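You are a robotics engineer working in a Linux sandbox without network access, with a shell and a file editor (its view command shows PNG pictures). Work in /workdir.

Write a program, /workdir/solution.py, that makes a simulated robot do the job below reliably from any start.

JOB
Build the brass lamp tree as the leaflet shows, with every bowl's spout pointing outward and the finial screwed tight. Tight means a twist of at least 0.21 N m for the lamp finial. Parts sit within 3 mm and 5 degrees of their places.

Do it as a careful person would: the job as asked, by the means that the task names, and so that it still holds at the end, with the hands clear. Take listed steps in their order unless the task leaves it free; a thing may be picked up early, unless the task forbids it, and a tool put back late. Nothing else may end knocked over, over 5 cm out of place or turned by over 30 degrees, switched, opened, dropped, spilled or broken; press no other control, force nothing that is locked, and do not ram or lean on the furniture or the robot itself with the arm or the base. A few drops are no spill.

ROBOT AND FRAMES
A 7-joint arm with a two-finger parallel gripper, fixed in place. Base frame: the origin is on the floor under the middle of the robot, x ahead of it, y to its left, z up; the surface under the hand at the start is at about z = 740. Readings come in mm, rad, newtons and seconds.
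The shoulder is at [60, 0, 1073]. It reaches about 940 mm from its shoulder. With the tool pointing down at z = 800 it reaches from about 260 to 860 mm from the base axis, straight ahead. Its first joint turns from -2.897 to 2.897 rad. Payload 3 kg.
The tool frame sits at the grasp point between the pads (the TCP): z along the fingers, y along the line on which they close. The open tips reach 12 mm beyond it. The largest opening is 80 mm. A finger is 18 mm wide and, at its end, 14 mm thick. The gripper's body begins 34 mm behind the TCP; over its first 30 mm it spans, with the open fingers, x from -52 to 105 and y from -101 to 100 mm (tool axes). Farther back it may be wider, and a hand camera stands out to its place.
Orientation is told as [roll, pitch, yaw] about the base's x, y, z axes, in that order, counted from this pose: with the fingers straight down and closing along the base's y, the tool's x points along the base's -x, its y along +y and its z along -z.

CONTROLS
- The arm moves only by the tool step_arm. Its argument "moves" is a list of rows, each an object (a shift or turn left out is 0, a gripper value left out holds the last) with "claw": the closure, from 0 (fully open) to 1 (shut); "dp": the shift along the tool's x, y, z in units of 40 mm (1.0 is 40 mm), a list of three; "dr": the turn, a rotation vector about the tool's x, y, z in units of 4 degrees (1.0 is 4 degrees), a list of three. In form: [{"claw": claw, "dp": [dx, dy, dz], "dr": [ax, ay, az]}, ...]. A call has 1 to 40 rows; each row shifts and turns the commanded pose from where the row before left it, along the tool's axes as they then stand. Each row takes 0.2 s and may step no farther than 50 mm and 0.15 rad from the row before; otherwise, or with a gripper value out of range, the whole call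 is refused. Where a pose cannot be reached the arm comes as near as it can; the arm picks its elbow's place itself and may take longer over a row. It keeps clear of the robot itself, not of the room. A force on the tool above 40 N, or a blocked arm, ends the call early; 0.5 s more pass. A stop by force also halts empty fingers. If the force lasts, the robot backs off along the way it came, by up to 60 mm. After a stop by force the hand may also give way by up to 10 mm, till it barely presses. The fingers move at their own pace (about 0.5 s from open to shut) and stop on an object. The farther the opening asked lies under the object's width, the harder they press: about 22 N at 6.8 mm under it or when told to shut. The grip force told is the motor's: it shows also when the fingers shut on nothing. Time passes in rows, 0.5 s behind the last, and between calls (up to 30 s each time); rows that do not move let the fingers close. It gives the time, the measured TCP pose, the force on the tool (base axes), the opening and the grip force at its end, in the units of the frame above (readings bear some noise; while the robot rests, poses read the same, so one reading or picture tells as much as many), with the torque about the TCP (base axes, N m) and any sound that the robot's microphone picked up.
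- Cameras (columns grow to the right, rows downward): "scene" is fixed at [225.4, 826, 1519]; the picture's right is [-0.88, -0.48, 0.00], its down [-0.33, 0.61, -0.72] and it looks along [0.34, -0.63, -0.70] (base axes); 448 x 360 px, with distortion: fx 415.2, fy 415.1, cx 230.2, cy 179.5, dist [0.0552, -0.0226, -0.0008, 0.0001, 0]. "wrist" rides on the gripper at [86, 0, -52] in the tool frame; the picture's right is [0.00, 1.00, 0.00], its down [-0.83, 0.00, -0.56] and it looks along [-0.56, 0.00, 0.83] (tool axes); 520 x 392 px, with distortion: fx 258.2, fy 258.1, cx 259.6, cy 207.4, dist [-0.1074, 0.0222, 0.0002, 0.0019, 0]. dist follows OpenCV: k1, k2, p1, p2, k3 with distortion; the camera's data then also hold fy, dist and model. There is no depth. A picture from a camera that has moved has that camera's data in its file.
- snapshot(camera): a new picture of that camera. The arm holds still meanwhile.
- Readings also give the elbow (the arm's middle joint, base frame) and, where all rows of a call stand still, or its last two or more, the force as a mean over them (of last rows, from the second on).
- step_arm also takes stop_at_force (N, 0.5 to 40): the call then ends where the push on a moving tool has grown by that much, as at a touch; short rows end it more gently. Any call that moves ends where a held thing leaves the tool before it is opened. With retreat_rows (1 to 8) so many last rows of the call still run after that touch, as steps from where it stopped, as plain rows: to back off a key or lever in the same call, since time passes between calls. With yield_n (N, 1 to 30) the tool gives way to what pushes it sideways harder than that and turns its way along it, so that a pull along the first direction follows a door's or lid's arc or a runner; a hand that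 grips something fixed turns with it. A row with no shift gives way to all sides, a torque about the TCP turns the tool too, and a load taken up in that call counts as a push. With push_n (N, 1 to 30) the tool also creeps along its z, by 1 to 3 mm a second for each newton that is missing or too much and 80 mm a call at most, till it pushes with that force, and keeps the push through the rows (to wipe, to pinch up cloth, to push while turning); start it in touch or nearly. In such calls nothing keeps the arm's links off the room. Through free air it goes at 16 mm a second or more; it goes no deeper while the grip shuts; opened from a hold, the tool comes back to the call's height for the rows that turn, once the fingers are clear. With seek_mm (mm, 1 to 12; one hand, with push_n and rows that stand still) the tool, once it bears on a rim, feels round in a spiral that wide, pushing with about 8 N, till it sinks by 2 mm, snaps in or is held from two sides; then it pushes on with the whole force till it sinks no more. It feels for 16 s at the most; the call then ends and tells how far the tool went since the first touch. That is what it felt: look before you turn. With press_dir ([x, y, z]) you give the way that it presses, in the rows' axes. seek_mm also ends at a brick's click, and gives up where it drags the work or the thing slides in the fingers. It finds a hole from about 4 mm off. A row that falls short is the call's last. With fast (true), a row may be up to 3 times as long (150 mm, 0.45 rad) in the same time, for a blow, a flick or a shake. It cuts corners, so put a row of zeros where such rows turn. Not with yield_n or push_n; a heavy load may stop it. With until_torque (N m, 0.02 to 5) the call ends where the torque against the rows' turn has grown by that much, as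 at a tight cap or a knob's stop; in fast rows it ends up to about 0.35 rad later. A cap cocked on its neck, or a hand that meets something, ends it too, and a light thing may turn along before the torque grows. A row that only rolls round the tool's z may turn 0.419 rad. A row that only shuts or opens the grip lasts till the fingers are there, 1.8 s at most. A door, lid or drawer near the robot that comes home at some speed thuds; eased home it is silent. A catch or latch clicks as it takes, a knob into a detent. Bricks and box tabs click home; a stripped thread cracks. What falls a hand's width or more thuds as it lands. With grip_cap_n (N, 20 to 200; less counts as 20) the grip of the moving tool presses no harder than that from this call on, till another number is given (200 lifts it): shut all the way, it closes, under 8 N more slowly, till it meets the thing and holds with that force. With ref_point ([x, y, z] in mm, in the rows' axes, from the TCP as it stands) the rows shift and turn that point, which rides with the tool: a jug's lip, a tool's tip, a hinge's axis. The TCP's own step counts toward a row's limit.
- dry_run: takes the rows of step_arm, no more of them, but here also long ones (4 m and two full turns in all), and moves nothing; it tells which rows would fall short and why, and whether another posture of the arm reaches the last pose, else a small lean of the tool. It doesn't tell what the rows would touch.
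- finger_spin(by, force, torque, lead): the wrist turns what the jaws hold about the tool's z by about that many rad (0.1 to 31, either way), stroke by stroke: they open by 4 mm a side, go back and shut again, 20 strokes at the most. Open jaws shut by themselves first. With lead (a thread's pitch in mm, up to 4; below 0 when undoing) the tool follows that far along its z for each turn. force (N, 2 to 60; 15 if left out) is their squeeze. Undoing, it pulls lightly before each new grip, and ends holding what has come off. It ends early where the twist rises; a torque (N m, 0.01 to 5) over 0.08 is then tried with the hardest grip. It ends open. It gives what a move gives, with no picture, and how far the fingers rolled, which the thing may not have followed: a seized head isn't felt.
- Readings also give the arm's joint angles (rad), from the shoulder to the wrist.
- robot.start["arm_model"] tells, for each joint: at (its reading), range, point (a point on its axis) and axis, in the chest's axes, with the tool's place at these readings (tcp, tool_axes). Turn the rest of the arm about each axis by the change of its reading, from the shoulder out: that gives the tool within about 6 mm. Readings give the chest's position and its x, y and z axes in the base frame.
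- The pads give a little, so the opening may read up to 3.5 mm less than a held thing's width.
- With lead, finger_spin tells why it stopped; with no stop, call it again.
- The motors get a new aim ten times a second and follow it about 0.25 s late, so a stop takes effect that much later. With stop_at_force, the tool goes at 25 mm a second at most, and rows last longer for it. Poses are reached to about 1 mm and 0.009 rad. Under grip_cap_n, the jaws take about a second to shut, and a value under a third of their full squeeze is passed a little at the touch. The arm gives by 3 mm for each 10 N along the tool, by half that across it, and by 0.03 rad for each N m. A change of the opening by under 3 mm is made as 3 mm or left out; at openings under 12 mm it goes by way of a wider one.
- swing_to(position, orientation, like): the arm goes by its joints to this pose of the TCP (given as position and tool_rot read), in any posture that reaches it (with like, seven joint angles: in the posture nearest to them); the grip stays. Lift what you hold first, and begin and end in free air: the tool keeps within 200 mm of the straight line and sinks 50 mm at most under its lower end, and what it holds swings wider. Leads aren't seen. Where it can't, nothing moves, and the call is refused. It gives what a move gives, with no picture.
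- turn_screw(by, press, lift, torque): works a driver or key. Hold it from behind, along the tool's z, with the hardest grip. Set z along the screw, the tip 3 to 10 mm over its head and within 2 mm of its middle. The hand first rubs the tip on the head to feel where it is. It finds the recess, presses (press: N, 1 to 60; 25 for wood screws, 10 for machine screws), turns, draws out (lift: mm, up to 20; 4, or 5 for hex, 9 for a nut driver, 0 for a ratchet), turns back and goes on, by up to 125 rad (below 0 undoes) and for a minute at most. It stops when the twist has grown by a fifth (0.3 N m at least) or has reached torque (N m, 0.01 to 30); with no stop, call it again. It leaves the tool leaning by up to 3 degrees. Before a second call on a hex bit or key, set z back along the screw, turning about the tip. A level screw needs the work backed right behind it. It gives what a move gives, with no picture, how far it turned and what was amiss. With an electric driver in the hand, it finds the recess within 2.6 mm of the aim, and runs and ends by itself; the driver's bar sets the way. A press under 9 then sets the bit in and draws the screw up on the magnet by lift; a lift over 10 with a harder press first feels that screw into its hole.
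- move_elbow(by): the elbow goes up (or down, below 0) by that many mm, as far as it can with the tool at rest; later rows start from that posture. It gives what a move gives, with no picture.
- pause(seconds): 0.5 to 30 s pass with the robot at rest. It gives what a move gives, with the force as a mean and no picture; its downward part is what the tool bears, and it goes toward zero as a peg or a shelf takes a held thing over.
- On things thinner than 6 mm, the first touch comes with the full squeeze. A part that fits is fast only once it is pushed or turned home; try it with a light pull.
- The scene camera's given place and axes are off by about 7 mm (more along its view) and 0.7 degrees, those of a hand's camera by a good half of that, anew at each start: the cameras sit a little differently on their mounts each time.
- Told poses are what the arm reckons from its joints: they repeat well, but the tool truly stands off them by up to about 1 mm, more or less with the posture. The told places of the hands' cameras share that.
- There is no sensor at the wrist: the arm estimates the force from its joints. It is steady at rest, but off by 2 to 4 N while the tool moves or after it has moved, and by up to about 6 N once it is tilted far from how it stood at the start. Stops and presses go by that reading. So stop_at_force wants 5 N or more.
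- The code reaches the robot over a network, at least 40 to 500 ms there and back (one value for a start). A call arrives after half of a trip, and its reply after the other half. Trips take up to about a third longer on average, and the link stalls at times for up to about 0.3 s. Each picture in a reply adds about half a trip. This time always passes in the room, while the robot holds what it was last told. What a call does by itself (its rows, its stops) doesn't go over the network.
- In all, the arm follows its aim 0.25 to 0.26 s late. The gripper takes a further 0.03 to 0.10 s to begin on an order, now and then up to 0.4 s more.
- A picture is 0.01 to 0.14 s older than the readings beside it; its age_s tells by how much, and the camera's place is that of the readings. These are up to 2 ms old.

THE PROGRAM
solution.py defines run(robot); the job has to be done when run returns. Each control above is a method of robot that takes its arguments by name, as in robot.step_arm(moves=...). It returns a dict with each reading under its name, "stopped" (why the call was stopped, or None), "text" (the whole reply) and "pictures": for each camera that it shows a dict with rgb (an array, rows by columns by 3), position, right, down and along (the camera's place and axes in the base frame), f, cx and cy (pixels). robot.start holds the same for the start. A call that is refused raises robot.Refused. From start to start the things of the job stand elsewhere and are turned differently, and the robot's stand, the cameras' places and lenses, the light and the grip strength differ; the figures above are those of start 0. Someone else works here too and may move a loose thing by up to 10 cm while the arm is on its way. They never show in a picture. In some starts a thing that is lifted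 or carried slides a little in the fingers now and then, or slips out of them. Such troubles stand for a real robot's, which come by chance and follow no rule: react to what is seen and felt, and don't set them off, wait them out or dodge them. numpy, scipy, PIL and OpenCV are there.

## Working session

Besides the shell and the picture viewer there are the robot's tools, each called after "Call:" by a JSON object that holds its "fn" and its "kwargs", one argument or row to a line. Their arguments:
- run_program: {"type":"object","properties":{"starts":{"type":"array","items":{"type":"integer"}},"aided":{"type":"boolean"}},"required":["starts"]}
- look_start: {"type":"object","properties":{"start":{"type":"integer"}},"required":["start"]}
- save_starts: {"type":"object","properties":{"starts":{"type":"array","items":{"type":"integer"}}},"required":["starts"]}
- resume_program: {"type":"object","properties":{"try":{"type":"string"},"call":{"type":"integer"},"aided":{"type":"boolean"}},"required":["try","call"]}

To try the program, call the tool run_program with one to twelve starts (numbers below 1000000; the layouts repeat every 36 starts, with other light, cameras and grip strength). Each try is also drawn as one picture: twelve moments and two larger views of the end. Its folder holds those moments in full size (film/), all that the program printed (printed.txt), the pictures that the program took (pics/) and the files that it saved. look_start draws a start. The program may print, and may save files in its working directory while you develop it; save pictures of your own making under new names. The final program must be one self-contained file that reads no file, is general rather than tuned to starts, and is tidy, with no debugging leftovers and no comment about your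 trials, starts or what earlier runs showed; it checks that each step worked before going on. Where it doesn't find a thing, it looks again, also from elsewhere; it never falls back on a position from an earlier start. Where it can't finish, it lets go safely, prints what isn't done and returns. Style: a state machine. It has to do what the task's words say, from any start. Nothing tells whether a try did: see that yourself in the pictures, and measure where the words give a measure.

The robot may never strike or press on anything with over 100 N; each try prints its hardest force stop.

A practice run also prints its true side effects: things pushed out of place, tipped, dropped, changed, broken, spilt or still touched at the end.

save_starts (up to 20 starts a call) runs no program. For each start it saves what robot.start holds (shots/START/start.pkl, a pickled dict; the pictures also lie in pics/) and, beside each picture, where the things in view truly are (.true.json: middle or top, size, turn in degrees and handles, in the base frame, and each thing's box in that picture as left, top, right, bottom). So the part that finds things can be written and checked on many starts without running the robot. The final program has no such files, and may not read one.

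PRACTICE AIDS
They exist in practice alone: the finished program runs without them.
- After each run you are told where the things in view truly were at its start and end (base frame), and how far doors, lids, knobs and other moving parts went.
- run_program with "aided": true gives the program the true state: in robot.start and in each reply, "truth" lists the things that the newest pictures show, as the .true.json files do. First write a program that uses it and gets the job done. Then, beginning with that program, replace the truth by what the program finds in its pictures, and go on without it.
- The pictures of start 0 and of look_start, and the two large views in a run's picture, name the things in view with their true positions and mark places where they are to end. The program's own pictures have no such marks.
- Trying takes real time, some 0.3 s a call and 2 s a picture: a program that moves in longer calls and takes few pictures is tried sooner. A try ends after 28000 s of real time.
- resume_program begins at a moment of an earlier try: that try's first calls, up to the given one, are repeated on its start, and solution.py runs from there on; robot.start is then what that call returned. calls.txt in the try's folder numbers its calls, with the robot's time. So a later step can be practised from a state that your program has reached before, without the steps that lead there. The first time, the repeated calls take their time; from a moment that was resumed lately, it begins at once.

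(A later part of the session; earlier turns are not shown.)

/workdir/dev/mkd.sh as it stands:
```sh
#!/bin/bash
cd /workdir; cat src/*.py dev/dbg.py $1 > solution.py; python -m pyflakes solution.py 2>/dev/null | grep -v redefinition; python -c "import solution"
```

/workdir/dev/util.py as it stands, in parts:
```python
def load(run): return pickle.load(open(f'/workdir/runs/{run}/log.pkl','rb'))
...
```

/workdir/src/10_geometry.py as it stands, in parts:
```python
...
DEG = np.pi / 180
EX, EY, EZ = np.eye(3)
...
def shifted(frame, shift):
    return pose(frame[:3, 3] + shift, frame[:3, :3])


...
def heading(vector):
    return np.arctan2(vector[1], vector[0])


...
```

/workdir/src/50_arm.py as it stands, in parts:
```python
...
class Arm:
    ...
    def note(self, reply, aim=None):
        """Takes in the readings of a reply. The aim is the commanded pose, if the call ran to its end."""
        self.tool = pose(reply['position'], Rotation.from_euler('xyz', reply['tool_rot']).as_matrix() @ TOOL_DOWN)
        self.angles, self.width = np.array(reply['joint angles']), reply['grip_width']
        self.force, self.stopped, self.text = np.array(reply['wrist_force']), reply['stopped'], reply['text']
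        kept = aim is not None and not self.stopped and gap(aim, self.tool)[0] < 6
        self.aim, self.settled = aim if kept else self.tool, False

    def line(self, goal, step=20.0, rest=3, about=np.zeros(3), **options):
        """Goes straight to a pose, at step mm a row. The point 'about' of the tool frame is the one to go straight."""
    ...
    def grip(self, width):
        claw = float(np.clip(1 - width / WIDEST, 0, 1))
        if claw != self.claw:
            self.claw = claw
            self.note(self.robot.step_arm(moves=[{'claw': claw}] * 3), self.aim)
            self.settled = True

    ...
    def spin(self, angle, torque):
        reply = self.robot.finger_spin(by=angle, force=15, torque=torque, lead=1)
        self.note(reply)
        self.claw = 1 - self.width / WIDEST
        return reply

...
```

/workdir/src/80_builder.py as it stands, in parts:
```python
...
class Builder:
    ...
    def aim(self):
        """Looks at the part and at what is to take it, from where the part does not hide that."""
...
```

```bash
cd /workdir && cat src/60_room.py src/65_scene.py src/66_finding.py
```

```text
# --------------------------------------------------------------------------
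# Keeping clear of things. Moving bodies are boxes or balls, obstacles are points and solid blocks.
# --------------------------------------------------------------------------
HAND_BOXES = np.array([
    [(-21, -102, -62), (21, 102, -34)], [(-27, -102, -78), (27, 102, -62)], [(-32, -102, -107), (32, 102, -78)],
    [(-52, -17, -82), (-20, 17, -40)], [(20, -8, -98), (60, 8, -74)], [(58, -8, -88), (80, 8, -63)],
    [(74, -16, -85), (92, 16, -52)], [(88, -16, -76), (106, 16, -43)],
    [(-48, -48, -150), (48, 48, -107)], [(-32, -92, -148), (32, 92, -107)], [(-52, -52, -270), (52, 52, -150)]], float)
FINGER_BOXES = np.array([[(-9, 0, -7), (9, 14.5, 12)], [(-10, 7, -14), (10, 20, -6)],
                         [(-10.5, 11, -22), (10.5, 26, -14)], [(-10.5, 0, -34), (10.5, 26, -21)]], float)
LINK_RADIUS = 62.0
BOARD_SIDE, BOARD_THICKNESS = 280.0, 16.0


def hand_boxes(width):
    finger = FINGER_BOXES + EY * width / 2
    return np.vstack([HAND_BOXES, finger, np.sort(finger * [1, -1, 1], axis=1)])


def into(frames, points):
    """Points of the base frame as each of many frames has them."""
    return (points - frames[:, None, :3, 3]) @ frames[:, :3, :3]


def box_distance(points, boxes):
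    """From points to the nearest of some boxes; below 0 inside."""
    points = points.astype(np.float32)
    nearest = np.full(points.shape[:-1], 1e4, np.float32)
    for low, high in boxes.astype(np.float32):
        x, y, z = (np.maximum(low[k] - points[..., k], points[..., k] - high[k]) for k in range(3))
        outside = np.sqrt(np.maximum(x, 0) ** 2 + np.maximum(y, 0) ** 2 + np.maximum(z, 0) ** 2)
        nearest = np.minimum(nearest, outside + np.minimum(np.maximum(np.maximum(x, y), z), 0))
    return nearest


class Obstacle:
    CELL = 30.0

    def __init__(self, points, least, easy, block=None):
        """Nothing may come nearer than 'least'; from 'easy' on, the distance doesn't matter."""
        self.points, self.least, self.easy, self.block = points, least, easy, block
        cells, index = np.unique(np.floor(points / self.CELL), axis=0, return_inverse=True)
        self.clumps = [points[index.ravel() == k] for k in range(len(cells))]
        self.centres = np.array([clump.mean(0) for clump in self.clumps])
        self.radii = np.array([np.linalg.norm(clump - clump.mean(0), axis=1).max() for clump in self.clumps])

    @classmethod
    def solid(cls, frame, low, high, least, easy, spacing=7.0):
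        corners = cuboid(low, high)
        edges = [np.linspace(a, b, int(np.linalg.norm(b - a) / spacing) + 2)
                 for a, b in itertools.combinations(corners, 2) if (a != b).sum() == 1]
        return cls(apply(frame, np.vstack(edges)), least, easy, (inverse(frame), np.array([[low, high]], float)))

    def from_block(self, points):
        return box_distance(apply(self.block[0], points), self.block[1])

    def from_boxes(self, frames, boxes, enough):
        """Distance from boxes that ride with each of the frames, as far as it is under 'enough'."""
        distance = np.full(len(frames), float(enough))
        if self.block:
            corners = np.vstack([cuboid(*box) for box in boxes])
            placed = corners @ frames[:, :3, :3].transpose(0, 2, 1) + frames[:, None, :3, 3]
            distance = np.minimum(distance, self.from_block(placed).min(1))
        spots = frames[:, :3, 3]
        away = box_distance(self.centres, np.array([[spots.min(0), spots.max(0)]]))
        near = np.flatnonzero(away < np.linalg.norm(boxes, axis=2).max() + self.CELL + enough)
        close = box_distance(into(frames, self.centres[near]), boxes) - self.radii[near] < distance[:, None]
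        for clump, rows in zip(near, close.T):
            rows = np.flatnonzero(rows & (distance > 0))
            if len(rows):
                distance[rows] = np.minimum(distance[rows], box_distance(into(frames[rows], self.clumps[clump]), boxes).min(1))
        return distance

    def from_balls(self, centres):
        spaces = np.linalg.norm(centres[..., None, :] - self.centres, axis=-1) - self.radii
        distance = spaces.min(-1)
        return (np.minimum(distance, self.from_block(centres)) if self.block else distance).min(1) - LINK_RADIUS

    def cost(self, distance, extra):
        room = (distance - extra - self.least) / (self.easy - self.least)
        return np.where(room < 0, np.inf, np.maximum(1 - room, 0) ** 2)


def crowding(obstacles, paths, boxes, extra=0.0):
    """For each path of frames: 0 where the boxes stay well clear, more as they come near, infinite if too near."""
    total = np.zeros(len(paths))
    for obstacle in obstacles:
        alive = np.flatnonzero(np.isfinite(total))
        if len(alive):
            distance = obstacle.from_boxes(paths[alive].reshape(-1, 4, 4), boxes, obstacle.easy + extra)
            total[alive] += obstacle.cost(distance.reshape(len(alive), -1).min(1), extra)
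    return total


def link_crowding(obstacles, joints, angles, extra=0.0):
    """The same for the forearm and the wrist in some postures."""
    _, points, axes = joints.forward(angles)
    elbow, wrist = points[:, 3], points[:, 5]
    balls = [wrist + share * (elbow - wrist) for share in (0, 0.2, 0.4, 0.7, 1)]
    balls += [wrist + side * 45 * axes[:, 5] for side in (-1, 1)]
    return sum(obstacle.cost(obstacle.from_balls(np.stack(balls, 1)), extra) for obstacle in obstacles)


def sweep(frames, shift, spacing=16.0):
    """For each frame, the path along a straight shift (one for all, or one for each)."""
    shares = np.linspace(0, 1, int(np.linalg.norm(shift, axis=-1).max() / spacing) + 2)
    paths = np.repeat(np.asarray(frames)[:, None], len(shares), 1)
    paths[..., :3, 3] += shares[:, None] * shift[..., None, :]
    return paths


# --------------------------------------------------------------------------
# What the program knows about the table and the things on it.
# --------------------------------------------------------------------------
LEAFLET_WIDTH, LEAFLET_LENGTH, LEAFLET_LEAN = 420.0, 297.0, 27 * DEG
LEAFLET_SHAPE = Shape([cuboid((0, -LEAFLET_WIDTH / 2, 0), (1, LEAFLET_WIDTH / 2, LEAFLET_LENGTH))])


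class Part:
    def __init__(self, kind, frame, support=0.0):
        self.kind, self.frame, self.support = kind, frame, support
        self.made_for = self.made = None

    @property
    def middle(self):
        return apply(self.frame, self.kind.shape.middle * EZ)

    @property
    def drawn(self):
        return self.kind.shape, self.frame

    @property
    def upturned(self):
        return isinstance(self.kind, Bowl) and tilt(self.frame) > 130 * DEG

    def obstacle(self, least=1.5, easy=9.0):
        if self.made_for is None or self.made_for[0] is not self.frame or self.made_for[1] != least:
            self.made_for = self.frame, least
            self.made = Obstacle(apply(self.frame, self.kind.shape.skin()), least, easy)
        return self.made


class Place(typing.NamedTuple):
    frame: np.ndarray       # where a part is to be
    base: Part = None       # the foot or the cross that takes it; None on the table
    entry: float = 0.0      # how far above that the two meet
    cost: float = 0.0


class Scene:
    def __init__(self):
        self.table = 740.0
        self.outline = self.foot = self.leaflet = None
        self.boards, self.loose, self.built = [], [], []
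        self.furniture, self.unknown = [], []     # obstacles that stay; those that haven't been looked at yet

    def furnish(self):
        """Makes the obstacles that stay where they are."""
        self.furniture = [Obstacle.solid(pose(EZ * self.table), (-2e3, -2e3, -100), (2e3, 2e3, 0), 1.8, 6, 5e3)]
        half = BOARD_SIDE / 2
        self.furniture += [Obstacle.solid(board, (-half, -half, -BOARD_THICKNESS), (half, half, 0), 1.8, 6)
                           for board in self.boards]
        if self.leaflet is not None:
            self.furniture.append(Obstacle.solid(self.leaflet, (0, -LEAFLET_WIDTH / 2, 0),
                                                 (150, LEAFLET_WIDTH / 2, LEAFLET_LENGTH), 7, 35, 12))

    def all_of(self, kind):
        return [part for part in self.built + self.loose if part.kind is kind]

    def next_kind(self):
        """The kind whose turn it is, or None if all parts are on the lamp."""
        return next((kind for kind in KINDS if sum(part.kind is kind for part in self.built) < kind.count), None)

    def forget(self, part):
        for parts in self.built, self.loose:
            if part in parts:
                parts.remove(part)

    def lamp(self, built=None):
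        if self.foot is None:
            return []
        return [part.obstacle(4.0, 16.0) for part in [self.foot, *(self.built if built is None else built)]]

    def obstacles(self, without=(), built=None):
        built = [part for part in (self.built if built is None else built) if part not in without]
        return self.furniture + self.unknown + self.lamp(built) + [part.obstacle() for part in self.loose if part not in without]

    def drawn(self, without=()):
        """Shapes and poses of what may hide other things in a picture."""
        things = [part.drawn for part in [self.foot, *self.built, *self.loose] if part and part not in without]
        return things if self.leaflet is None else things + [(LEAFLET_SHAPE, self.leaflet)]

    def ground(self, spots, margin=0.0):
        """Height of the table or the board under some spots."""
        spots = np.asarray(spots, float)
        height = np.full(spots.shape[:-1], self.table)
        for board in self.boards:
            on_board = np.abs(apply(inverse(board), spots)[..., :2]).max(-1) < BOARD_SIDE / 2 + margin
            height = np.where(on_board, board[2, 3], height)
        return height

    def bearing(self, spots, kind):
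        """The least and the greatest height at which a part at these spots may have its lowest point."""
        reach = kind.shape.radius
        sunk = PEG if isinstance(kind, Bowl) else 0
        return np.maximum(self.ground(spots, -reach) - sunk, self.table), self.ground(spots, reach / 3)

    def seats(self, kind, built):
        """Where on the lamp a part may go, with the parts 'built' on it."""
        if isinstance(kind, Bowl):
            cross = next(part for part in built if part.kind is kind.cross)
            frames = [cross.frame @ spin(k * np.pi / 2) @ pose((cross.kind.span, 0, kind.seat)) for k in range(4)]
            return [Place(frame, cross, PEG) for frame in frames if all(gap(frame, part.frame)[0] > 20 for part in built)]
        turns = kind.hole_turn + np.arange(4) * np.pi / 2 if isinstance(kind, Cross) else np.arange(0, 360, 15) * DEG
        frames = [self.foot.frame @ pose(EZ * kind.seat) @ spin(angle) for angle in turns]
        if kind is STEM:
            frames += [frame @ pose(2 * kind.shape.middle) @ spin(np.pi, EX) for frame in frames]
        return [Place(frame, self.foot, ROD_TOP - kind.seat) for frame in frames]

    def seat_of(self, part):
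        """The seat that a part on the lamp is in."""
        seats = self.seats(part.kind, [other for other in self.built if other is not part])
        return min(seats, key=lambda seat: gap(seat.frame, part.frame)[0] + gap(seat.frame, part.frame)[1])

    def lamp_before(self, kind):
        """The parts that will be on the lamp when a kind's turn comes."""
        built = []
        for earlier in KINDS[:KINDS.index(kind)]:
            built += [Part(earlier, seat.frame) for seat in self.seats(earlier, built)[:earlier.count]]
        return built

    def free_spots(self, part, shoulder):
        """Some spots of the table with the most room round them, in easy reach."""
        reach, bearing = np.mgrid[330:660:20, -np.pi:np.pi:3 * DEG].reshape(2, -1)
        spots = np.c_[shoulder[0] + reach * np.cos(bearing), shoulder[1] + reach * np.sin(bearing), np.full(len(reach), self.table)]
        outline = self.outline[:, :2].astype(np.float32)
        rooms = [[cv2.pointPolygonTest(outline, spot.tolist(), True) - 25 for spot in spots[:, :2]]]
        rooms += [obstacle.from_block(spots) for obstacle in self.furniture[1:]]
        rooms += [np.linalg.norm((spots - other.middle)[:, :2], axis=1) - (160 if other is self.foot else other.kind.shape.radius)
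                  for other in [self.foot, *self.loose] if other is not part]
        room = np.min(rooms, axis=0) - np.abs(part.kind.shape.points[:, :2]).max()
        worth = np.minimum(room, 80) - np.abs(reach - 470) / 12 - np.linalg.norm(spots - part.middle, axis=1) / 25
        chosen = []
        for k in np.argsort(-worth):
            if room[k] > 8 and len(chosen) < 6 and all(np.linalg.norm(spots[k] - spot) > 70 for spot in chosen):
                chosen.append(spots[k])
        return chosen


# --------------------------------------------------------------------------
# Finding things: roughly on a chart made of several views, then exactly in close views.
# --------------------------------------------------------------------------
class Chart:
    """The tints of some views, laid onto a level plane round the robot. Known things are left out."""
    CELL, CELLS = 3.0, 700

    def __init__(self, views, height, known=()):
        self.corner = np.array([-self.CELL * self.CELLS / 2] * 2 + [height])
        sums = np.zeros((len(TINTS) + 1, self.CELLS, self.CELLS), np.float32)
        for view in views:
            weight = view.free(known) * view.steepness ** 4
            seen = view.camera[:3, :3].T @ np.c_[EX * self.CELL, EY * self.CELL, self.corner - view.camera[:3, 3]]
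            ahead = seen[2, 0] * np.arange(self.CELLS) + seen[2, 1] * np.arange(self.CELLS)[:, None] + seen[2, 2] > 0
            for total, image in zip(sums, [1, *view.tints.values()]):
                total += cv2.warpPerspective(weight * image, view.lens.matrix @ seen, total.shape,
                                             flags=cv2.INTER_LINEAR | cv2.WARP_INVERSE_MAP) * ahead
        self.tints = dict(zip(TINTS, sums[1:] / (sums[0] + 0.01)))

    def spot(self, cells):
        return self.corner + np.asarray(cells) @ np.eye(2, 3) * self.CELL

    def area(self, points):
        """1 within the convex hull of some points."""
        cells = cv2.convexHull(((points - self.corner)[:, :2] / self.CELL).astype(np.float32))[:, 0]
        return painted((self.CELLS, self.CELLS), [(cells, 1)])

    def table_outline(self):
        cloth = cv2.morphologyEx((self.tints['cloth'] > 0.5).astype(np.uint8), cv2.MORPH_OPEN, np.ones((5, 5)))
        outlines = cv2.findContours(cloth, cv2.RETR_EXTERNAL, cv2.CHAIN_APPROX_SIMPLE)[0]
        if not outlines:
            raise Trouble('the table is not in sight')
        return self.spot(cv2.convexHull(max(outlines, key=cv2.contourArea))[:, 0])

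    def match(self, image, pattern, angles=(0,)):
        """Where a pattern of (points, weight) patches fits the image best, and the mean weighted value there."""
        half = int(max(np.linalg.norm(points[:, :2], axis=1).max() for points, _ in pattern) / self.CELL) + 1
        best = -np.inf, None
        for angle in angles:
            patches = [((apply(spin(angle), points)[:, :2] / self.CELL + half).astype(np.float32), weight)
                       for points, weight in pattern]
            kernel = painted((2 * half + 1,) * 2, [(cv2.convexHull(cells)[:, 0], weight) for cells, weight in patches])
            _, score, _, cell = cv2.minMaxLoc(cv2.filter2D(image, -1, kernel / np.abs(kernel).sum()))
            if score > best[0]:
                best = score, shifted(spin(angle), self.spot(cell))
        return best


def find_furniture(scene, views):
    """Enters the table's outline, the foot, the boards and the leaflet into the scene."""
    chart = Chart(views, scene.table + 8)
    scene.outline = chart.table_outline()
    tints, on_table = chart.tints, chart.area(scene.outline)
    score, foot = chart.match((tints['brass'] - tints['cloth'] - tints['wood']) * on_table, [(circle(73, 0), 1)])
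    if score < 0.6:
        raise Trouble('the foot is not in sight')
    foot = fit(FOOT_SHAPE, shifted(foot, -8 * EZ), views, (6, 6, 1, 0.1, 0.1, 0.1))[0]
    scene.foot, scene.boards = Part(FOOT, foot), []

    half = BOARD_SIDE / 2
    board_shape = Shape([cuboid((-half, -half, -1), (half, half, 0))])
    wood = (tints['wood'] - tints['cloth']) * on_table
    while True:
        score, board = chart.match(wood, [(board_shape.points, 1)], np.arange(0, 90, 3) * DEG)
        if score < 0.6:
            break
        wood *= 1 - chart.area(apply(board, board_shape.points))
        board = shifted(board, EZ * (BOARD_THICKNESS - 8))
        scene.boards.append(fit(board_shape, board, views, (6, 6, 0.1, 0.05, 0.05, 3), others=scene.drawn())[0])

    half = LEAFLET_WIDTH / 2
    foot_line = [(cuboid((-25, -half - 25, 0), (20, half + 25, 0)), -1), (cuboid((0, -half, 0), (40, half, 0)), 1)]
    angles = heading(foot[:3, 3]) + np.arange(-45, 46, 3) * DEG
    score, leaflet = chart.match((tints['grey'] - tints['cloth']) * on_table, foot_line, angles)
    if score > 0.4:
        leaflet = shifted(leaflet, -8 * EZ) @ spin(LEAFLET_LEAN, EY)
        scene.leaflet = best_fit(LEAFLET_SHAPE, [leaflet @ pose(EY * aside) for aside in range(-60, 61, 20)], views,
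                                 (8, 8, 0.5, 0.1, 0.1, 3), (8, 5, 3, 2), scene.drawn())[0]
    scene.furnish()


def rod_turn(view, foot):
    """By how much the square rod is turned against a pose of the foot, from where its nearest corner shows
    between the two beside it; and how sharp that corner is."""
    eye, reach = apply(inverse(foot), view.camera[:3, 3]), 4 * np.sqrt(2)
    across = np.arange(-8, 8, 0.04)
    grid = np.arange(100, 175)[:, None, None] * EZ + across[:, None] * level(heading(eye) + np.pi / 2)
    strip = cv2.remap(view.colour, view.project(apply(foot, grid))[0].astype(np.float32), None, cv2.INTER_CUBIC)
    slope = np.linalg.norm(np.gradient(cv2.GaussianBlur(strip, (0, 0), 4), across, axis=1), axis=2).mean(0)
    left, corner, right = (np.argmax(slope * inside) for inside in (across < -4, np.abs(across) < 2, across > 4))
    aside = (across[corner] - (across[left] + across[right]) / 2) * (1 - reach / np.linalg.norm(eye[:2]))
    return wrap(heading(eye) + np.arcsin(aside / reach) - np.pi / 4, np.pi / 2), slope[corner]


def sightings(scene, views, kinds, searched=()):
    """Spots with metal that no known thing accounts for, each with the kinds of part that it may be."""
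    chart = Chart(views, scene.table + 18, scene.drawn())
    open_area = chart.area(scene.outline)
    open_area = cv2.erode(open_area, np.ones((11, 11)))
    for spot in searched:
        open_area *= 1 - chart.area(spot + circle(25, 0))
    crosses = [kind for kind in kinds if isinstance(kind, Cross)]
    for kind in crosses:
        pattern = [(kind.shape.points[piece], 1) for piece in kind.shape.pieces]
        score, frame = chart.match(chart.tints['brass'] * open_area, pattern, np.arange(0, 90, 5) * DEG)
        if score > 0.3 and all(np.linalg.norm(frame[:3, 3] - spot) > 25 for spot in searched):
            return [(frame[:3, 3], crosses + [kind for kind in kinds if kind.metal == 'brass' and kind not in crosses])]
    found = []
    for metal in ('brass', 'copper'):
        image = chart.tints[metal] * open_area
        suspects = [kind for kind in kinds if kind.metal == metal and kind not in crosses]
        while suspects and len(found) < 24:
            score, frame = chart.match(image, [(circle(20, 0), 0.3), (circle(13, 0), 1)])
            if score < 0.25:
                break
            image *= 1 - chart.area(apply(frame, circle(32, 0)))
            found.append((frame[:3, 3], suspects))
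    return found


def evidence(view, metal, known):
    """Above 0 where a view shows this metal, below 0 where it shows something else, 0 where it can't tell."""
    others = sum(view.tints[name] for name in TINTS if name not in (metal, 'grey'))
    return (view.tints[metal] - others) * view.free(known, 1)


def gain(views, images, shape, frame):
    """The evidence within a shape's silhouettes, in square mm."""
    return sum((image * view.silhouette(shape, frame)).sum() * (view.project(apply(frame, shape.middle))[1] / view.lens.focus) ** 2
               for view, image in zip(views, images))


def is_there(scene, views, part):
    """Whether the views show a part's metal where it is thought to be; true too where they can't tell."""
    shown = area = 0
    for view in views:
        inside = view.silhouette(*part.drawn) * view.free(scene.drawn([part]), 1)
        shown, area = shown + (inside * view.tints[part.kind.metal]).sum(), area + inside.sum()
    return area < 150 or shown > 0.3 * area


def rough_poses(scene, kind, views, images, spot, reach=24.0):
    """Each rest of a kind at its best place near a spot of the table, by falling evidence."""
    steps = np.arange(-reach, reach + 1, 2)
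    shifts = np.array(list(itertools.product(steps, steps, (0, 6, 11, BOARD_THICKNESS))))
    lowest, highest = scene.bearing(spot + shifts, kind)
    shifts = shifts[(lowest - 1 < spot[2] + shifts[:, 2]) & (spot[2] + shifts[:, 2] < highest + 1)]
    gains = np.zeros((len(kind.rests), len(shifts)))
    for view, image in zip(views, images):
        centre, depth = view.project(spot + 15 * EZ)
        scale = min(1.0, 0.8 * depth / view.lens.focus)
        moves = np.round((view.project(spot + 15 * EZ + shifts)[0] - centre) * scale).astype(int)
        half, slack = int((kind.shape.radius + 12) * 1.3 * scale * view.lens.focus / depth), np.abs(moves).max()
        to_patch = np.c_[np.eye(2) * scale, half + slack - centre * scale]
        patch = cv2.warpAffine(cv2.GaussianBlur(image, (0, 0), 0.5 / scale), to_patch, (2 * (half + slack) + 1,) * 2)
        for row, rest in zip(gains, kind.rests):
            hulls = view.hulls(kind.shape, shifted(rest, spot))
            template = painted((2 * half + 1,) * 2, [((corners - centre) * scale + half, 1) for corners, _ in hulls])
            sums = cv2.matchTemplate(patch, template, cv2.TM_CCORR)
            row += sums[moves[:, 1] + slack, moves[:, 0] + slack] * (depth / view.lens.focus / scale) ** 2
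    return [(gains[k].max(), shifted(kind.rests[k], spot + shifts[gains[k].argmax()])) for k in np.argsort(-gains.max(1))]


def aim_spout(kind, frame, views, spread, known, within):
    """Tries a fitted bowl at other turns about its axis, up to so many degrees, and fits it again at the best."""
    turns = [frame @ spin(roll * DEG) for roll in range(-within, within + 1, 2 if within < 45 else 3)]
    frame = best_fit(kind.shape, turns, views, (0.3, 0.3, 0.3, 0.5, 0.5, 0.5), (2,), known)[0]
    return fit(kind.shape, frame, views, spread, (2, 1.5, 1.5), known)


def settle(scene, kind, guess, views, spread=(4, 4, 4, 10, 10, 10), within=12, without=()):
    """Fits a part that rests on something. One that stands all but upright is taken to be upright."""
    known = scene.drawn(without)
    frame, support = fit(kind.shape, guess, views, spread, (6, 5, 4, 3, 2, 1.5), known)
    if isinstance(kind, Cross) and tilt(frame) > 2 * DEG:
        frame, support = fit(kind.shape, frame, views, spread, (10, 8, 6, 4, 3, 2, 1.5), known)
    if isinstance(kind, Bowl) and within:
        frame, support = aim_spout(kind, frame, views, spread, known, within)
    if tilt(frame) < 8 * DEG:
        upright = turned(frame, np.cross(frame[:3, 2], EZ), apply(frame, kind.shape.middle))
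        upright, also = fit(kind.shape, upright, views, (2, 2, spread[2], 0.02, 0.02, 5), (3, 2, 1.5), known)
        if also > support - 0.04:
            frame, support = upright, also
    if not kind.symmetry and tilt(frame) > 8 * DEG:
        frame = frame @ spin(heading(-frame[2, :2]))
    return Part(kind, frame, support)


def identify(scene, views, spot, kinds):
    """The part that accounts best for what the views show at a spot, or None, and whether it is beyond doubt."""
    images = {metal: [evidence(view, metal, scene.drawn()) for view in views] for metal in {kind.metal for kind in kinds}}
    spot = np.array([*spot[:2], scene.table])
    guesses = [(value, kind, frame) for kind in kinds
               for value, frame in rough_poses(scene, kind, views, images[kind.metal], spot)]
    guesses.sort(key=lambda guess: -guess[0])
    most, tried = max(guesses[0][0], 300), []
    for value, kind, guess in guesses:
        rivals = [frame for other, frame in tried if other is kind and abs(tilt(frame) - tilt(guess)) < 0.1]
        if value > 0.7 * most and len(rivals) < 4 and all(kind.turned_by(guess, frame) > 30 * DEG for frame in rivals):
            tried.append((kind, guess))

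    def merit(part):
        lowest, highest = scene.bearing(part.middle, part.kind)
        bottom = part.kind.lowest(part.frame)
        afloat = max(bottom - highest, lowest - bottom, 2) - 2
        return part.support + gain(views, images[part.kind.metal], *part.drawn) / most - afloat / 30

    parts = sorted((settle(scene, kind, guess, views, within=0) for kind, guess in tried), key=merit, reverse=True)
    parts = [settle(scene, part.kind, part.frame, views, within=within) for part, within in zip(parts, (180, 20, 20))]
    parts.sort(key=merit, reverse=True)
    if not parts or parts[0].support < 0.3:
        return None, False
    best = parts[0]
    rivals = [merit(part) for part in parts if part.kind is not best.kind or 15 * DEG < best.kind.turned_by(part.frame, best.frame)]
    return best, best.support > 0.45 and (best.kind is STEM or merit(best) > max(rivals, default=0) + 0.08)
```

```bash
cd /workdir && cat src/70_travel.py src/75_planner.py; cat dev/y2.py dev/util.py
```

```text
# --------------------------------------------------------------------------
# Getting the hand from place to place.
# --------------------------------------------------------------------------
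APPROACH = 45.0     # the hand comes and goes straight over this distance
FINGER_ROOM = 5.0   # the least by which the fingers open beyond a part's width


class Trouble(Exception):
    """A step did not go as planned."""


class Unreachable(Trouble):
    """There is no way to a pose; the arm has not moved."""


class Pilot:
    SWING_ROOM = 18.0   # swings keep this much more distance
    CRUISE = 125.0      # and this height over the table

    def __init__(self, arm, scene):
        self.arm, self.scene, self.joints = arm, scene, arm.joints
        self.held = None    # the part in the fingers, and its pose in the tool frame
        self.grip = np.eye(4)

    def postures(self, tools, obstacles, shift=None):
        """Joint angles for tool poses (at the end of a straight shift, if given) and what they cost."""
        angles, reached = self.joints.inverse(tools)
        cost = self.joints.strain(angles) + link_crowding(obstacles, self.joints, angles)
        if shift is not None:
            first = angles
            angles, also = self.joints.inverse(sweep(tools, shift, 1e4)[:, -1], first, 14)
            reached &= also & (np.abs(angles - first).max(1) < 0.35 + np.linalg.norm(shift, axis=-1) / 200)
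            cost = np.maximum(cost, self.joints.strain(angles) + link_crowding(obstacles, self.joints, angles))
        return angles, np.where(reached, cost, np.inf)

    def path_is_clear(self, tools, angles=None, extra=0.0):
        obstacles = self.scene.obstacles(without=[self.held])
        cost = crowding(obstacles, tools[None], hand_boxes(self.arm.width), extra)[0]
        if self.held and np.isfinite(cost):
            cost += crowding(obstacles, (tools @ self.grip)[None], self.held.kind.boxes, extra)[0]
        if angles is not None:
            cost += link_crowding(obstacles, self.joints, angles, extra / 2).max()
        return np.isfinite(cost)

    def joint_path(self, start, end):
        angles = np.linspace(start, end, int(np.abs(end - start).max() / 0.035) + 3)
        return self.joints.forward(angles)[0], angles

    def swing_is_clear(self, start, end):
        return self.path_is_clear(*self.joint_path(start, end), self.SWING_ROOM)

    def raised(self, tool, angles, height):
        """The pose over a tool pose at a height, drawn in where the arm can't reach it, and its posture."""
        rise = height - tool[2, 3]
        if rise < 10:
            return tool, angles
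        inward = unit((self.joints.shoulder - tool[:3, 3]) * [1, 1, 0])
        for pull in (0, 0.4, 0.8, -0.4):
            path = sweep([tool], rise * (EZ + pull * inward))[0]
            over, reached = self.joints.inverse(path[-1:], [angles], 20)
            if reached[0] and np.abs(over[0] - angles).max() < 0.35 + rise / 200 and self.path_is_clear(path[1:], None, -1):
                return path[-1], over[0]
        return None

    def travel(self, goal, angles):
        """Up, across by the joints, and down again, no higher than the things in the way demand."""
        lowest = max(min(self.arm.tool[2, 3], goal[2, 3]), self.scene.table + self.CRUISE)
        for by_middle, height in itertools.product((False, True), np.arange(lowest, lowest + 401, 50)):
            start = self.raised(self.arm.aim, self.arm.angles, height)
            end = start and self.raised(goal, angles, height)
            if not end:
                continue
            stops = [start[1], end[1]]
            if by_middle:
                stops.insert(1, np.array([(start[1][0] + end[1][0]) / 2, -0.15, 0, 2.0, 0, 1.2, (start[1][6] + end[1][6]) / 2]))
            if all(self.swing_is_clear(a, b) for a, b in zip(stops, stops[1:])):
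                if start[0] is not self.arm.aim:
                    self.go(start[0], step=35, rest=0)
                for stop in stops[1:-1]:
                    self.swing(self.joints.forward(stop[None])[0][0], stop)
                self.swing(*end)
                if end[0] is not goal:
                    self.go(goal, step=30)
                return
        raise Unreachable('there is no free way for the arm')

    def swing(self, goal, angles, depth=0):
        """Swings by the joints, in shorter stretches where the tool would stray far from the straight line."""
        tools, stops = self.joint_path(self.arm.angles, angles)
        spots = tools[:, :3, 3]
        stray = np.linalg.norm(spots - np.linspace(spots[0], spots[-1], len(spots)), axis=1).max()
        if stray < 150 and spots[:, 2].min() > min(spots[0, 2], spots[-1, 2]) - 35:
            try:
                if not self.arm.swing(goal, angles):
                    raise Trouble('the arm was stopped on its way')
                return
            except self.arm.robot.Refused:
                pass
        if depth >= 3:
            raise Trouble('the arm refuses the way')
        half = len(stops) // 2
        self.swing(tools[half], stops[half], depth + 1)
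        self.swing(goal, angles, depth + 1)

    def go(self, goal, **options):
        if not self.arm.line(goal, **options):
            raise Trouble('the arm was stopped on its way')

    def reach(self, goal, angles):
        """Goes straight if the goal is near, the way free and the posture alike, else travels."""
        distance, angle = gap(self.arm.aim, goal)
        tools = np.array([between(self.arm.aim, goal, share) for share in np.linspace(0, 1, 12)])
        if (distance < 160 and angle < 50 * DEG and np.abs(angles - self.arm.angles).max() < 1.0
                and self.joints.inverse(tools[-1:], [self.arm.angles], 20)[1][0] and self.path_is_clear(tools[1:], None, 2)):
            self.go(goal, step=25)
        else:
            self.travel(goal, angles)

    def reach_pose(self, goal):
        angles, cost = self.postures([goal], self.scene.obstacles([self.held]))
        if np.isinf(cost[0]):
            raise Unreachable('a pose is out of reach')
        self.reach(goal, angles[0])

    def opening(self, path, width, without):
        """The widest opening, round a part of some width, that leaves the hand room along a path."""
        obstacles = self.scene.obstacles([without])
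        rooms = np.array([16, 12, 8, FINGER_ROOM])
        costs = [crowding(obstacles, path[None], hand_boxes(width + room))[0] - room / 25 for room in rooms]
        return min(width + (rooms[np.argmin(costs)] if np.isfinite(min(costs)) else FINGER_ROOM), WIDEST)

    def view_of(self, target, distances, slopes, unlike=(), without=(), sides=np.arange(0, 360, 20) * DEG, slope_cost=0.25):
        """Takes a picture of a point from a free, near place, from another side than the views 'unlike'.
        Distances and slopes (degrees down) are in the order of liking."""
        choices = list(itertools.product(enumerate(distances), enumerate(slopes), sides))
        tools = np.array([looking(target, distance, side, slope * DEG) for (_, distance), (_, slope), side in choices])
        cost = np.array([0.5 * a + slope_cost * b for (a, _), (b, _), _ in choices])
        eyes = (tools @ CAMERA_IN_TOOL)[:, :3, 3]
        for view in unlike:
            apart = np.arccos(np.clip(unit(eyes - target) @ unit(view.camera[:3, 3] - target), -1, 1))
            cost += 6 * np.maximum(1 - apart / (40 * DEG), 0)
        for obstacle in self.scene.lamp([part for part in self.scene.built if part not in without]):
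            if self.scene.foot not in without or obstacle is not self.scene.foot.made:
                cost += 2.5 * hidden_share(obstacle.points[::3], eyes, target)
        obstacles = self.scene.obstacles()
        cost += 0.3 * crowding(obstacles, tools[:, None], hand_boxes(self.arm.width), self.SWING_ROOM + 2)
        best = np.argsort(cost)[:120]
        angles, strain = self.postures(tools[best], obstacles)
        cost = cost[best] + strain + 0.25 * np.abs(angles - self.arm.angles).max(1)
        for choice in np.argsort(cost)[:4]:
            if np.isfinite(cost[choice]):
                try:
                    self.reach(tools[best[choice]], angles[choice])
                    return self.arm.look()
                except Unreachable:
                    continue
        raise Trouble('there is no place to look from')


def looking(target, distance, side, slope):
    """The tool pose whose camera looks at a point from the heading 'side', down by 'slope'."""
    tool = hand((0, 0, 0), side, slope - 55.8 * DEG)
    camera = tool @ CAMERA_IN_TOOL
    return shifted(tool, target - camera[:3, 2] * distance - camera[:3, 3])


def hidden_share(points, eyes, target):
    """Roughly how much of a small thing at the target these points hide from each eye."""
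    lines = unit(eyes - target)
    along = lines @ (points - target).T
    aside = np.sqrt(np.maximum(((points - target) ** 2).sum(1) - along ** 2, 0))
    return np.minimum(((along > 20) & (aside < 26)).sum(1) / 20, 1)


# --------------------------------------------------------------------------
# Choosing a grasp that works both where a part lies and where it is to go.
# --------------------------------------------------------------------------
MOST_LEAN = 72 * DEG


class Move(typing.NamedTuple):
    cost: float
    part: Part
    hold: Grasp
    places: list


def way_out(tools):
    """The direction nearest to straight up that runs along the pads."""
    across = tools[..., :3, 1]
    return unit(EZ - across * across[..., 2:])


def suited(holds, places):
    """The holds with which the hand comes from above at one of the places."""
    upward = np.array([place.frame[2, :3] for place in places])
    return [hold for hold in holds if (upward @ hold.tool[:3, 2]).min() < -np.cos(MOST_LEAN)]


class Planner:
    DETOUR = 4.0    # the cost of setting a part down to take it anew

    def __init__(self, pilot):
        self.pilot, self.scene = pilot, pilot.scene

    def access(self, part, frames, holds, built, rise=APPROACH, wanted=True):
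        """What it costs to bring the hand to a part and away again: a table by its frames and the holds."""
        frames = np.asarray(frames)
        tools = frames[:, None] @ np.array([hold.tool for hold in holds])
        widths = np.broadcast_to([hold.width for hold in holds], tools.shape[:2])
        usable = wanted & (-tools[..., 2, 2] > np.cos(MOST_LEAN)) & (np.abs(tools[..., 2, 1]) < np.sin(25 * DEG))
        cost = np.where(usable, 1 + tools[..., 2, 2] + 6 * tools[..., 2, 1] ** 2, np.inf)
        obstacles, lamp = self.scene.obstacles([part], built), self.scene.lamp([other for other in built if other is not part])
        for width in np.unique(widths[usable]):
            boxes, rows = hand_boxes(width + FINGER_ROOM), np.nonzero(usable & (widths == width))
            paths = sweep(tools[rows], way_out(tools[rows]) * rise)
            extra = crowding(obstacles, paths, boxes)
            alive = np.isfinite(extra)
            if alive.any():
                extra[alive] += 0.3 * crowding([part.kind.alone], np.linalg.inv(frames)[rows[0][alive], None] @ paths[alive, :4], boxes)
                extra[alive] += 0.3 * crowding(lamp, sweep(paths[alive, -1], 200 * EZ, 30), boxes)
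            cost[rows] += extra
        rows = np.nonzero(np.isfinite(cost))
        if len(rows[0]):
            cost[rows] += self.pilot.postures(tools[rows], obstacles, way_out(tools[rows]) * rise)[1]
        return cost

    def placing(self, part, places, holds, built):
        """The same for places. Where the rod is in the hand's way, a part is let go early and slides down the rest.
        Gives the costs, and how far it slides."""
        entry, own = places[0].entry, np.array([[place.cost] for place in places])
        cost = np.full((len(places), len(holds)), np.inf)
        slides = np.zeros(cost.shape)
        for slide in [0, *np.arange(6, entry - 35, 6)]:
            frames = [shifted(place.frame, slide * EZ) for place in places]
            higher = self.access(part, frames, holds, built, max(APPROACH, entry - slide + 10), np.isinf(cost)) + own + slide / 8
            slides[higher < cost] = slide
            cost = np.minimum(cost, higher)
            if cost.min() < 1 + slide / 8:
                break
        return cost, slides

    def targets(self, kind, built):
        """A kind's seats. A bowl may also go into its ring askew, to be turned there."""
        seats = self.scene.seats(kind, built)
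        askew = [seat._replace(frame=seat.frame @ spin(angle * DEG), cost=2.5) for seat in seats for angle in (-45, 45)]
        return seats + askew if isinstance(kind, Bowl) else seats

    def takeable(self, part, holds, built, places=None, most=40):
        """The best holds on a part, with their costs. Those that can't suit the places are left out."""
        holds = suited(holds, places) if places else holds
        cost = self.access(part, [part.frame], holds, built)[0] + [hold.cost for hold in holds] if holds else np.zeros(0)
        best = [k for k in np.argsort(cost) if np.isfinite(cost[k])]
        best = best[:most // 2] + best[most // 2::len(best) // most * 2 + 1]
        return [holds[k] for k in best], cost[best]

    def any_holds(self, part):
        """The best holds with which a part can be lifted at all, with their costs."""
        holds, cost = self.takeable(part, part.kind.holds, self.scene.built, most=12)
        if holds and cost[0] < 3 or isinstance(part.kind, Cross):
            return holds, cost
        return self.takeable(part, holds + part.kind.pinches(part.frame), self.scene.built, most=12)

    def direct(self, part, places, built, holds=None):
        """The best move of a part to one of the places, or None."""
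        holds, taking = self.takeable(part, holds or part.kind.holds, built, places)
        if holds:
            cost = taking + self.placing(part, places, holds, built)[0].min(0)
            if np.isfinite(cost.min()):
                return Move(cost.min(), part, holds[cost.argmin()], places)
        return None

    def table_places(self, part, spot, frame):
        """Ways to set a part down on a spot: upright, or much as it lies at 'frame'."""
        kind = part.kind
        lying, roll = min(kind.tilts, key=lambda rest: abs(rest - tilt(frame))), -heading(-frame[2, :2])
        return [Place(kind.resting(spot, side, rest, roll if rest else 0)) for rest in {0, lying} for side in np.arange(0, 360, 20) * DEG]

    def aside(self, part, later):
        """The best move to a free spot from where the part can be mounted once the parts 'later' are on the lamp."""
        if part.upturned:
            return self.flip(part)
        holds, taking = self.any_holds(part)
        targets, moves = self.targets(part.kind, later), []
        for spot in self.scene.free_spots(part, self.pilot.joints.shoulder) if holds else []:
            places = self.table_places(part, spot, part.frame)
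            there = taking + self.placing(part, places, holds, self.scene.built)[0]
            onward = self.onward(part, places, np.isfinite(there.min(1)), targets, later)
            cost = self.DETOUR + there + onward[:, None]
            if np.isfinite(cost.min()):
                moves.append(Move(cost.min(), part, holds[cost.min(0).argmin()],
                                  [place._replace(cost=extra) for place, extra in zip(places, onward)]))
            if moves and (len(moves) == 3 or moves[-1].cost < self.DETOUR + 5):
                break
        return min(moves, key=lambda move: move.cost, default=None)

    def onward(self, part, places, wanted, targets, later):
        """For each place on the table, what it will cost to mount the part from there."""
        cost = np.full(len(places), np.inf)
        for lying in {round(tilt(place.frame), 2) for place, ok in zip(places, wanted) if ok}:
            rows = [k for k, place in enumerate(places) if wanted[k] and round(tilt(place.frame), 2) == lying]
            up = places[rows[0]].frame[2, :3]
            holds = [hold for hold in suited(suited(part.kind.holds, targets), [places[rows[0]]]) if abs(up @ hold.tool[:3, 1]) < 0.1]
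            holds = sorted(holds, key=lambda hold: hold.cost + up @ hold.tool[:3, 2])[:60]
            taking = self.access(part, [places[k].frame for k in rows], holds, later) + [hold.cost for hold in holds]
            best = [k for k in np.argsort(taking.min(0))[:24] if np.isfinite(taking[:, k].min())]
            if best:
                cost[rows] = (taking[:, best] + self.placing(part, targets, [holds[k] for k in best], later)[0].min(0)).min(1)
        return cost

    def flip(self, part):
        """A move that stands an upturned bowl on its edge, from where it rolls onto its side."""
        for spot in self.scene.free_spots(part, self.pilot.joints.shoulder):
            places = [Place(part.kind.resting(spot + 2 * EZ, side * DEG, lying * DEG, roll * DEG),
                            cost=(lying - 85) / 10 + ((roll - 180) / 70) ** 2)
                      for side in range(0, 360, 30) for lying in (85, 92, 99) for roll in range(75, 286, 15)]
            move = self.direct(part, places, self.scene.built, part.kind.peg_holds)
            if move:
                return move._replace(cost=move.cost + 2 * self.DETOUR)
        return None

    def turning(self, part):
        """A move that turns a bowl in its ring until the spout points outward, or None."""
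        seat = self.scene.seat_of(part)
        holds, taking = self.takeable(part, part.kind.holds, self.scene.built)
        if holds:
            frames = [between(part.frame, seat.frame, share) for share in (0.33, 0.67, 1)]
            cost = taking + self.access(part, frames, holds, self.scene.built).max(0)
            if np.isfinite(cost.min()):
                return Move(cost.min(), part, holds[cost.argmin()], [seat])
        return None

    def making_room(self, part):
        """A move that takes a neighbour out of the way of a part, or None."""
        near = [other for other in self.scene.loose if other is not part and np.linalg.norm(other.middle - part.middle) < 200]
        for other in sorted(near, key=lambda other: np.linalg.norm(other.middle - part.middle))[:3]:
            self.scene.loose.remove(other)
            helps = self.flip(part) if part.upturned else self.any_holds(part)[0]
            self.scene.loose.append(other)
            move = helps and self.aside(other, self.scene.lamp_before(other.kind))
            if move:
                return move
        return None

    def next_move(self, part):
        """The best move that brings a part onto the lamp or nearer to that, or None."""
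        move = None if part.upturned else self.direct(part, self.targets(part.kind, self.scene.built), self.scene.built)
        if move and move.cost < self.DETOUR + 4:
            return move
        moves = filter(None, [move, self.aside(part, self.scene.built)])
        return min(moves, key=lambda move: move.cost, default=None) or self.making_room(part)

    def clearing(self, part):
        """A move that takes a part away from where the growing lamp would hem it in, or None if there is no need."""
        if np.linalg.norm((part.middle - self.scene.foot.middle)[:2]) > 260:
            return None
        later = self.scene.lamp_before(part.kind)
        stay = None if part.upturned else self.direct(part, self.targets(part.kind, later), later)
        if stay and stay.cost < self.DETOUR + 3:
            return None
        move = self.aside(part, later)
        if stay:
            return move if move and move.cost < stay.cost + 1 else None
        return move or self.making_room(part)


def run(robot):
    print(robot.start['grip_width'],robot.start['gripper_force'])
    for k in ({},{'grip_cap_n':200},{'grip_cap_n':70}):
        x=robot.step_arm(moves=[{'claw':1}]*6,**k); print(k,x['grip_width'],x['gripper_force'])
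def load(run): return pickle.load(open(f'/workdir/runs/{run}/log.pkl','rb'))
def tool_of(e): return pose(e['position'],Rotation.from_euler('xyz',e['tool_rot']).as_matrix()@np.diag([-1.,1,-1]))
def view_of(lens,e):
    v=View(lens,e['pictures']['wrist'],tool_of(e),e['grip_width']); v.e=e; return v
def draw(v,items,S=3,margin=12,crop=True,others=()):
    im=cv2.resize((255*(v.rgb[:,:,::-1]/255)**0.8).astype(np.uint8),None,fx=S,fy=S,interpolation=cv2.INTER_CUBIC); U=[np.zeros((0,2))]
    for sh,T in items:
        u=v.project(apply(T,v.outline(sh,T,v.depths(others) if others else None)[0]))[0]; U.append(u)
        for p in u: cv2.circle(im,tuple(np.round(((p+0.5)*S-0.5)*8).astype(int)),7,(0,255,0),-1,cv2.LINE_AA,3)
    U=np.vstack(U)
    if crop and len(U):
        lo=np.maximum((U.min(0)-margin)*S,0).astype(int); hi=((U.max(0)+margin)*S).astype(int); im=im[lo[1]:hi[1],lo[0]:hi[0]]
    return im
def sheet(ims,cols,size,name='/workdir/v/a.png'):
    o=[]
    for i in ims:
        k=min(size[0]/i.shape[1],size[1]/i.shape[0]); i=cv2.resize(i,None,fx=k,fy=k,interpolation=cv2.INTER_AREA if k<1 else cv2.INTER_CUBIC)[:size[1],:size[0]]
        o.append(cv2.copyMakeBorder(i,0,size[1]-i.shape[0],0,size[0]-i.shape[1],0))
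    while len(o)%cols: o.append(np.zeros_like(o[0]))
    cv2.imwrite(name,np.vstack([np.hstack(o[i:i+cols]) for i in range(0,len(o),cols)]))
def ps(T):
    z=T[:3,2]; return '[%.1f %.1f %.1f yaw %.1f tilt %.1f@%.0f]'%(*T[:3,3],heading(T[:3,0])/DEG,tilt(T)/DEG,heading(z)/DEG)
def dps(A,B):
    return 'd%s r%s'%((A[:3,3]-B[:3,3]).round(1),(turn_vector(A[:3,:3]@B[:3,:3].T)/DEG).round(1))
_L={}
def vload(run,n):
    d=pickle.load(open(f'/workdir/runs/{run}/v%03d.pkl'%n,'rb'))
    if run not in _L: _L[run]=Lens(d['pic'])
    lens=copy.copy(_L[run]); lens.mount,lens.white=d['mount'],d['white']
    v=View(lens,d['pic'],d['tool'],d['width']); v.d=d; return v
KN={k.name:k for k in KINDS}
TN={'wide cross':'wide lamp cross','narrow cross':'narrow lamp cross','stem':'lamp stem','finial':'lamp finial','brass bowl':'brass lamp bowl','copper bowl':'copper lamp bowl'}
def scene_of(d):
    s=Scene(); s.outline,s.boards,s.leaflet,s.table=d['outline'],d['boards'],d['leaflet'],d['table']
    s.foot=Part(FOOT,d['foot']) if d['foot'] is not None else None
    s.loose=[Part(KN[n],f) for n,f in d['loose']]; s.built=[Part(KN[n],f) for n,f in d['built']]; s.furnish(); return s
def centre(kind,T):
    p=kind.shape.points; return apply(T,(p.min(0)+p.max(0))/2)
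def true_of(truth,kind,T):
    c=centre(kind,T); ts=[t for t in truth or [] if t['name']==TN[kind.name]]
    if not ts: return None
    t=min(ts,key=lambda t:np.linalg.norm(np.array(t['centre'])-c))
    return t if np.linalg.norm(np.array(t['centre'])-c)<25 else None
def terr(truth,kind,T):
    t=true_of(truth,kind,T)
    if t is None: return None
    per=90 if isinstance(kind,Cross) else 360
    return centre(kind,T)-t['centre'], wrap(heading(T[:3,0])/DEG-(t['yaw']-90),per) if kind.symmetry else 0, tilt(T)/DEG, t.get('tilt',0)
def pics_of(run):
    import glob; return sorted(int(f[-7:-4]) for f in glob.glob(f'/workdir/runs/{run}/v[0-9][0-9][0-9].pkl'))
```

```bash
cd /workdir && cat > dev/y2.py <<'EOF'
def run(robot):
    arm=Arm(robot)
    def fin():
        t=robot.snapshot(camera='wrist').get('truth') or []
        f=[x for x in t if 'finial' in x['name']]; o=[x for x in t if 'foot' in x['name']]
        return (f[0]['yaw'],f[0]['centre'][2]) if f else None, o and o[0]['yaw']
    def tq():
        r=robot.pause(seconds=0.5); arm.note(r,arm.aim); return r['ft_torque'][2]
    arm.claw=1-46/80
    print('start',arm.tool[:3,3],arm.angles[6],fin(),tq())
    arm.line(shifted(arm.aim,EZ*(740+205-arm.aim[2,3])),step=4,stop_at_force=10)
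    print('down',arm.tool[:3,3],arm.stopped,tq())
    arm.grip(0); t0=tq(); print('shut',arm.width,t0,fin())
    for k in range(10):
        arm.line(arm.aim@spin(2*DEG),step=20); print(k,'roll %.1f'%(heading(arm.tool[:3,0])/DEG),'tq %.3f'%(tq()-t0),'w',arm.width,fin())
    for k in range(12):
        arm.line(arm.aim@spin(-3*DEG),step=20); print(k,'roll %.1f'%(heading(arm.tool[:3,0])/DEG),'tq %.3f'%(tq()-t0),'w',arm.width,fin())
EOF
dev/mkd.sh dev/y2.py
```

```text
(no output)
```

Call:
{"fn": "resume_program", "kwargs": {
  "try": "018_start4",
  "call": 697,
  "aided": true
}}

```text
start 4: the program crashed; ended at 1358 s after 0 calls; force stops 0; side effects: none; picture: runs/022_start4/film.png
truly, at the start (base frame, mm): lamp tree foot middle [694.0, 56.0, 842.0], turned 172.0 degrees; brass lamp bowl middle [611.0, 402.0, 759.0], turned -104.0 degrees; brass lamp bowl middle [551.0, 235.0, 749.0], turned -103.0 degrees; brass lamp bowl middle [468.0, 390.0, 753.0], turned -21.0 degrees; brass lamp bowl middle [439.0, 489.0, 753.0], turned 154.0 degrees; copper lamp bowl middle [609.0, -74.0, 753.0], turned 167.0 degrees; copper lamp bowl middle [572.0, -362.0, 751.0], turned 22.0 degrees; copper lamp bowl middle [505.0, -214.0, 753.0], turned -49.0 degrees; copper lamp bowl middle [633.0, -288.0, 759.0], turned 89.0 degrees; wide lamp cross middle [755.0, 345.0, 769.0], turned -45.0 degrees; lamp stem middle [761.0, -146.0, 781.0], turned -147.0 degrees; narrow lamp cross middle [781.0, -387.0, 767.0], turned 112.0 degrees; lamp finial middle [845.0, 125.0, 754.0], turned 3.0 degrees
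truly, at the end (base frame, mm): lamp tree foot middle [693.0, 56.0, 842.0], turned 170.0 degrees; brass lamp bowl middle [783.0, 35.0, 845.0], turned 78.0 degrees; brass lamp bowl middle [603.0, 76.0, 845.0], turned -100.0 degrees; brass lamp bowl middle [714.0, 145.0, 845.0], turned 167.0 degrees; brass lamp bowl middle [672.0, -34.0, 845.0], turned -12.0 degrees; copper lamp bowl middle [731.0, 6.0, 921.0], turned 36.0 degrees; copper lamp bowl middle [655.0, 107.0, 921.0], turned -144.0 degrees; copper lamp bowl middle [643.0, 18.0, 921.0], turned -51.0 degrees; copper lamp bowl middle [744.0, 94.0, 921.0], turned 127.0 degrees; wide lamp cross middle [693.0, 56.0, 843.0], turned -13.0 degrees; lamp stem middle [693.0, 56.0, 881.0], turned -82.0 degrees; narrow lamp cross middle [693.0, 56.0, 918.0], turned -53.0 degrees; lamp finial middle [693.0, 56.0, 956.0], turned -110.0 degrees; lamp tree leaflet middle [996.0, 42.0, 873.0], turned -87.0 degrees; copper bowl board middle [717.0, -246.0, 748.0], turned -86.0 degrees; brass bowl board middle [705.0, 365.0, 748.0], turned -90.0 degrees
Traceback (most recent call last):
  File "solution.py", line 2101, in run
    arm=Arm(robot)
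  File "solution.py", line 661, in __init__
    self.lens = Lens(robot.start['pictures']['wrist'])
                     ~~~~~~~~~~~~~~~~~~~~~~~^^^^^^^^^
KeyError: 'wrist'
```

```bash
cd /workdir && cat >> dev/dbg.py <<'EOF'
def prep(robot):
    s=dict(robot.pause(seconds=0.5)); s['pictures']=robot.snapshot(camera='wrist')['pictures']
    try: s['arm_model']=pickle.load(open('/workdir/runs/015_start4/v001.pkl','rb'))['scene']['start']['arm_model']; print('file read ok')
    except Exception as e: print('no file',e); s['arm_model']=MODEL
    robot.start=s
EOF
python - <<'EOF'
import pickle
m=pickle.load(open('/workdir/runs/015_start4/v001.pkl','rb'))['scene']['start']['arm_model']
import numpy as np
open('/workdir/dev/dbg.py','a').write('MODEL=%r\n'%{k:np.array(v).tolist() for k,v in m.items()})
EOF
sed -i 's/^    arm=Arm(robot)/    prep(robot); arm=Arm(robot)/' dev/y2.py; dev/mkd.sh dev/y2.py
```

```text
(no output)
```

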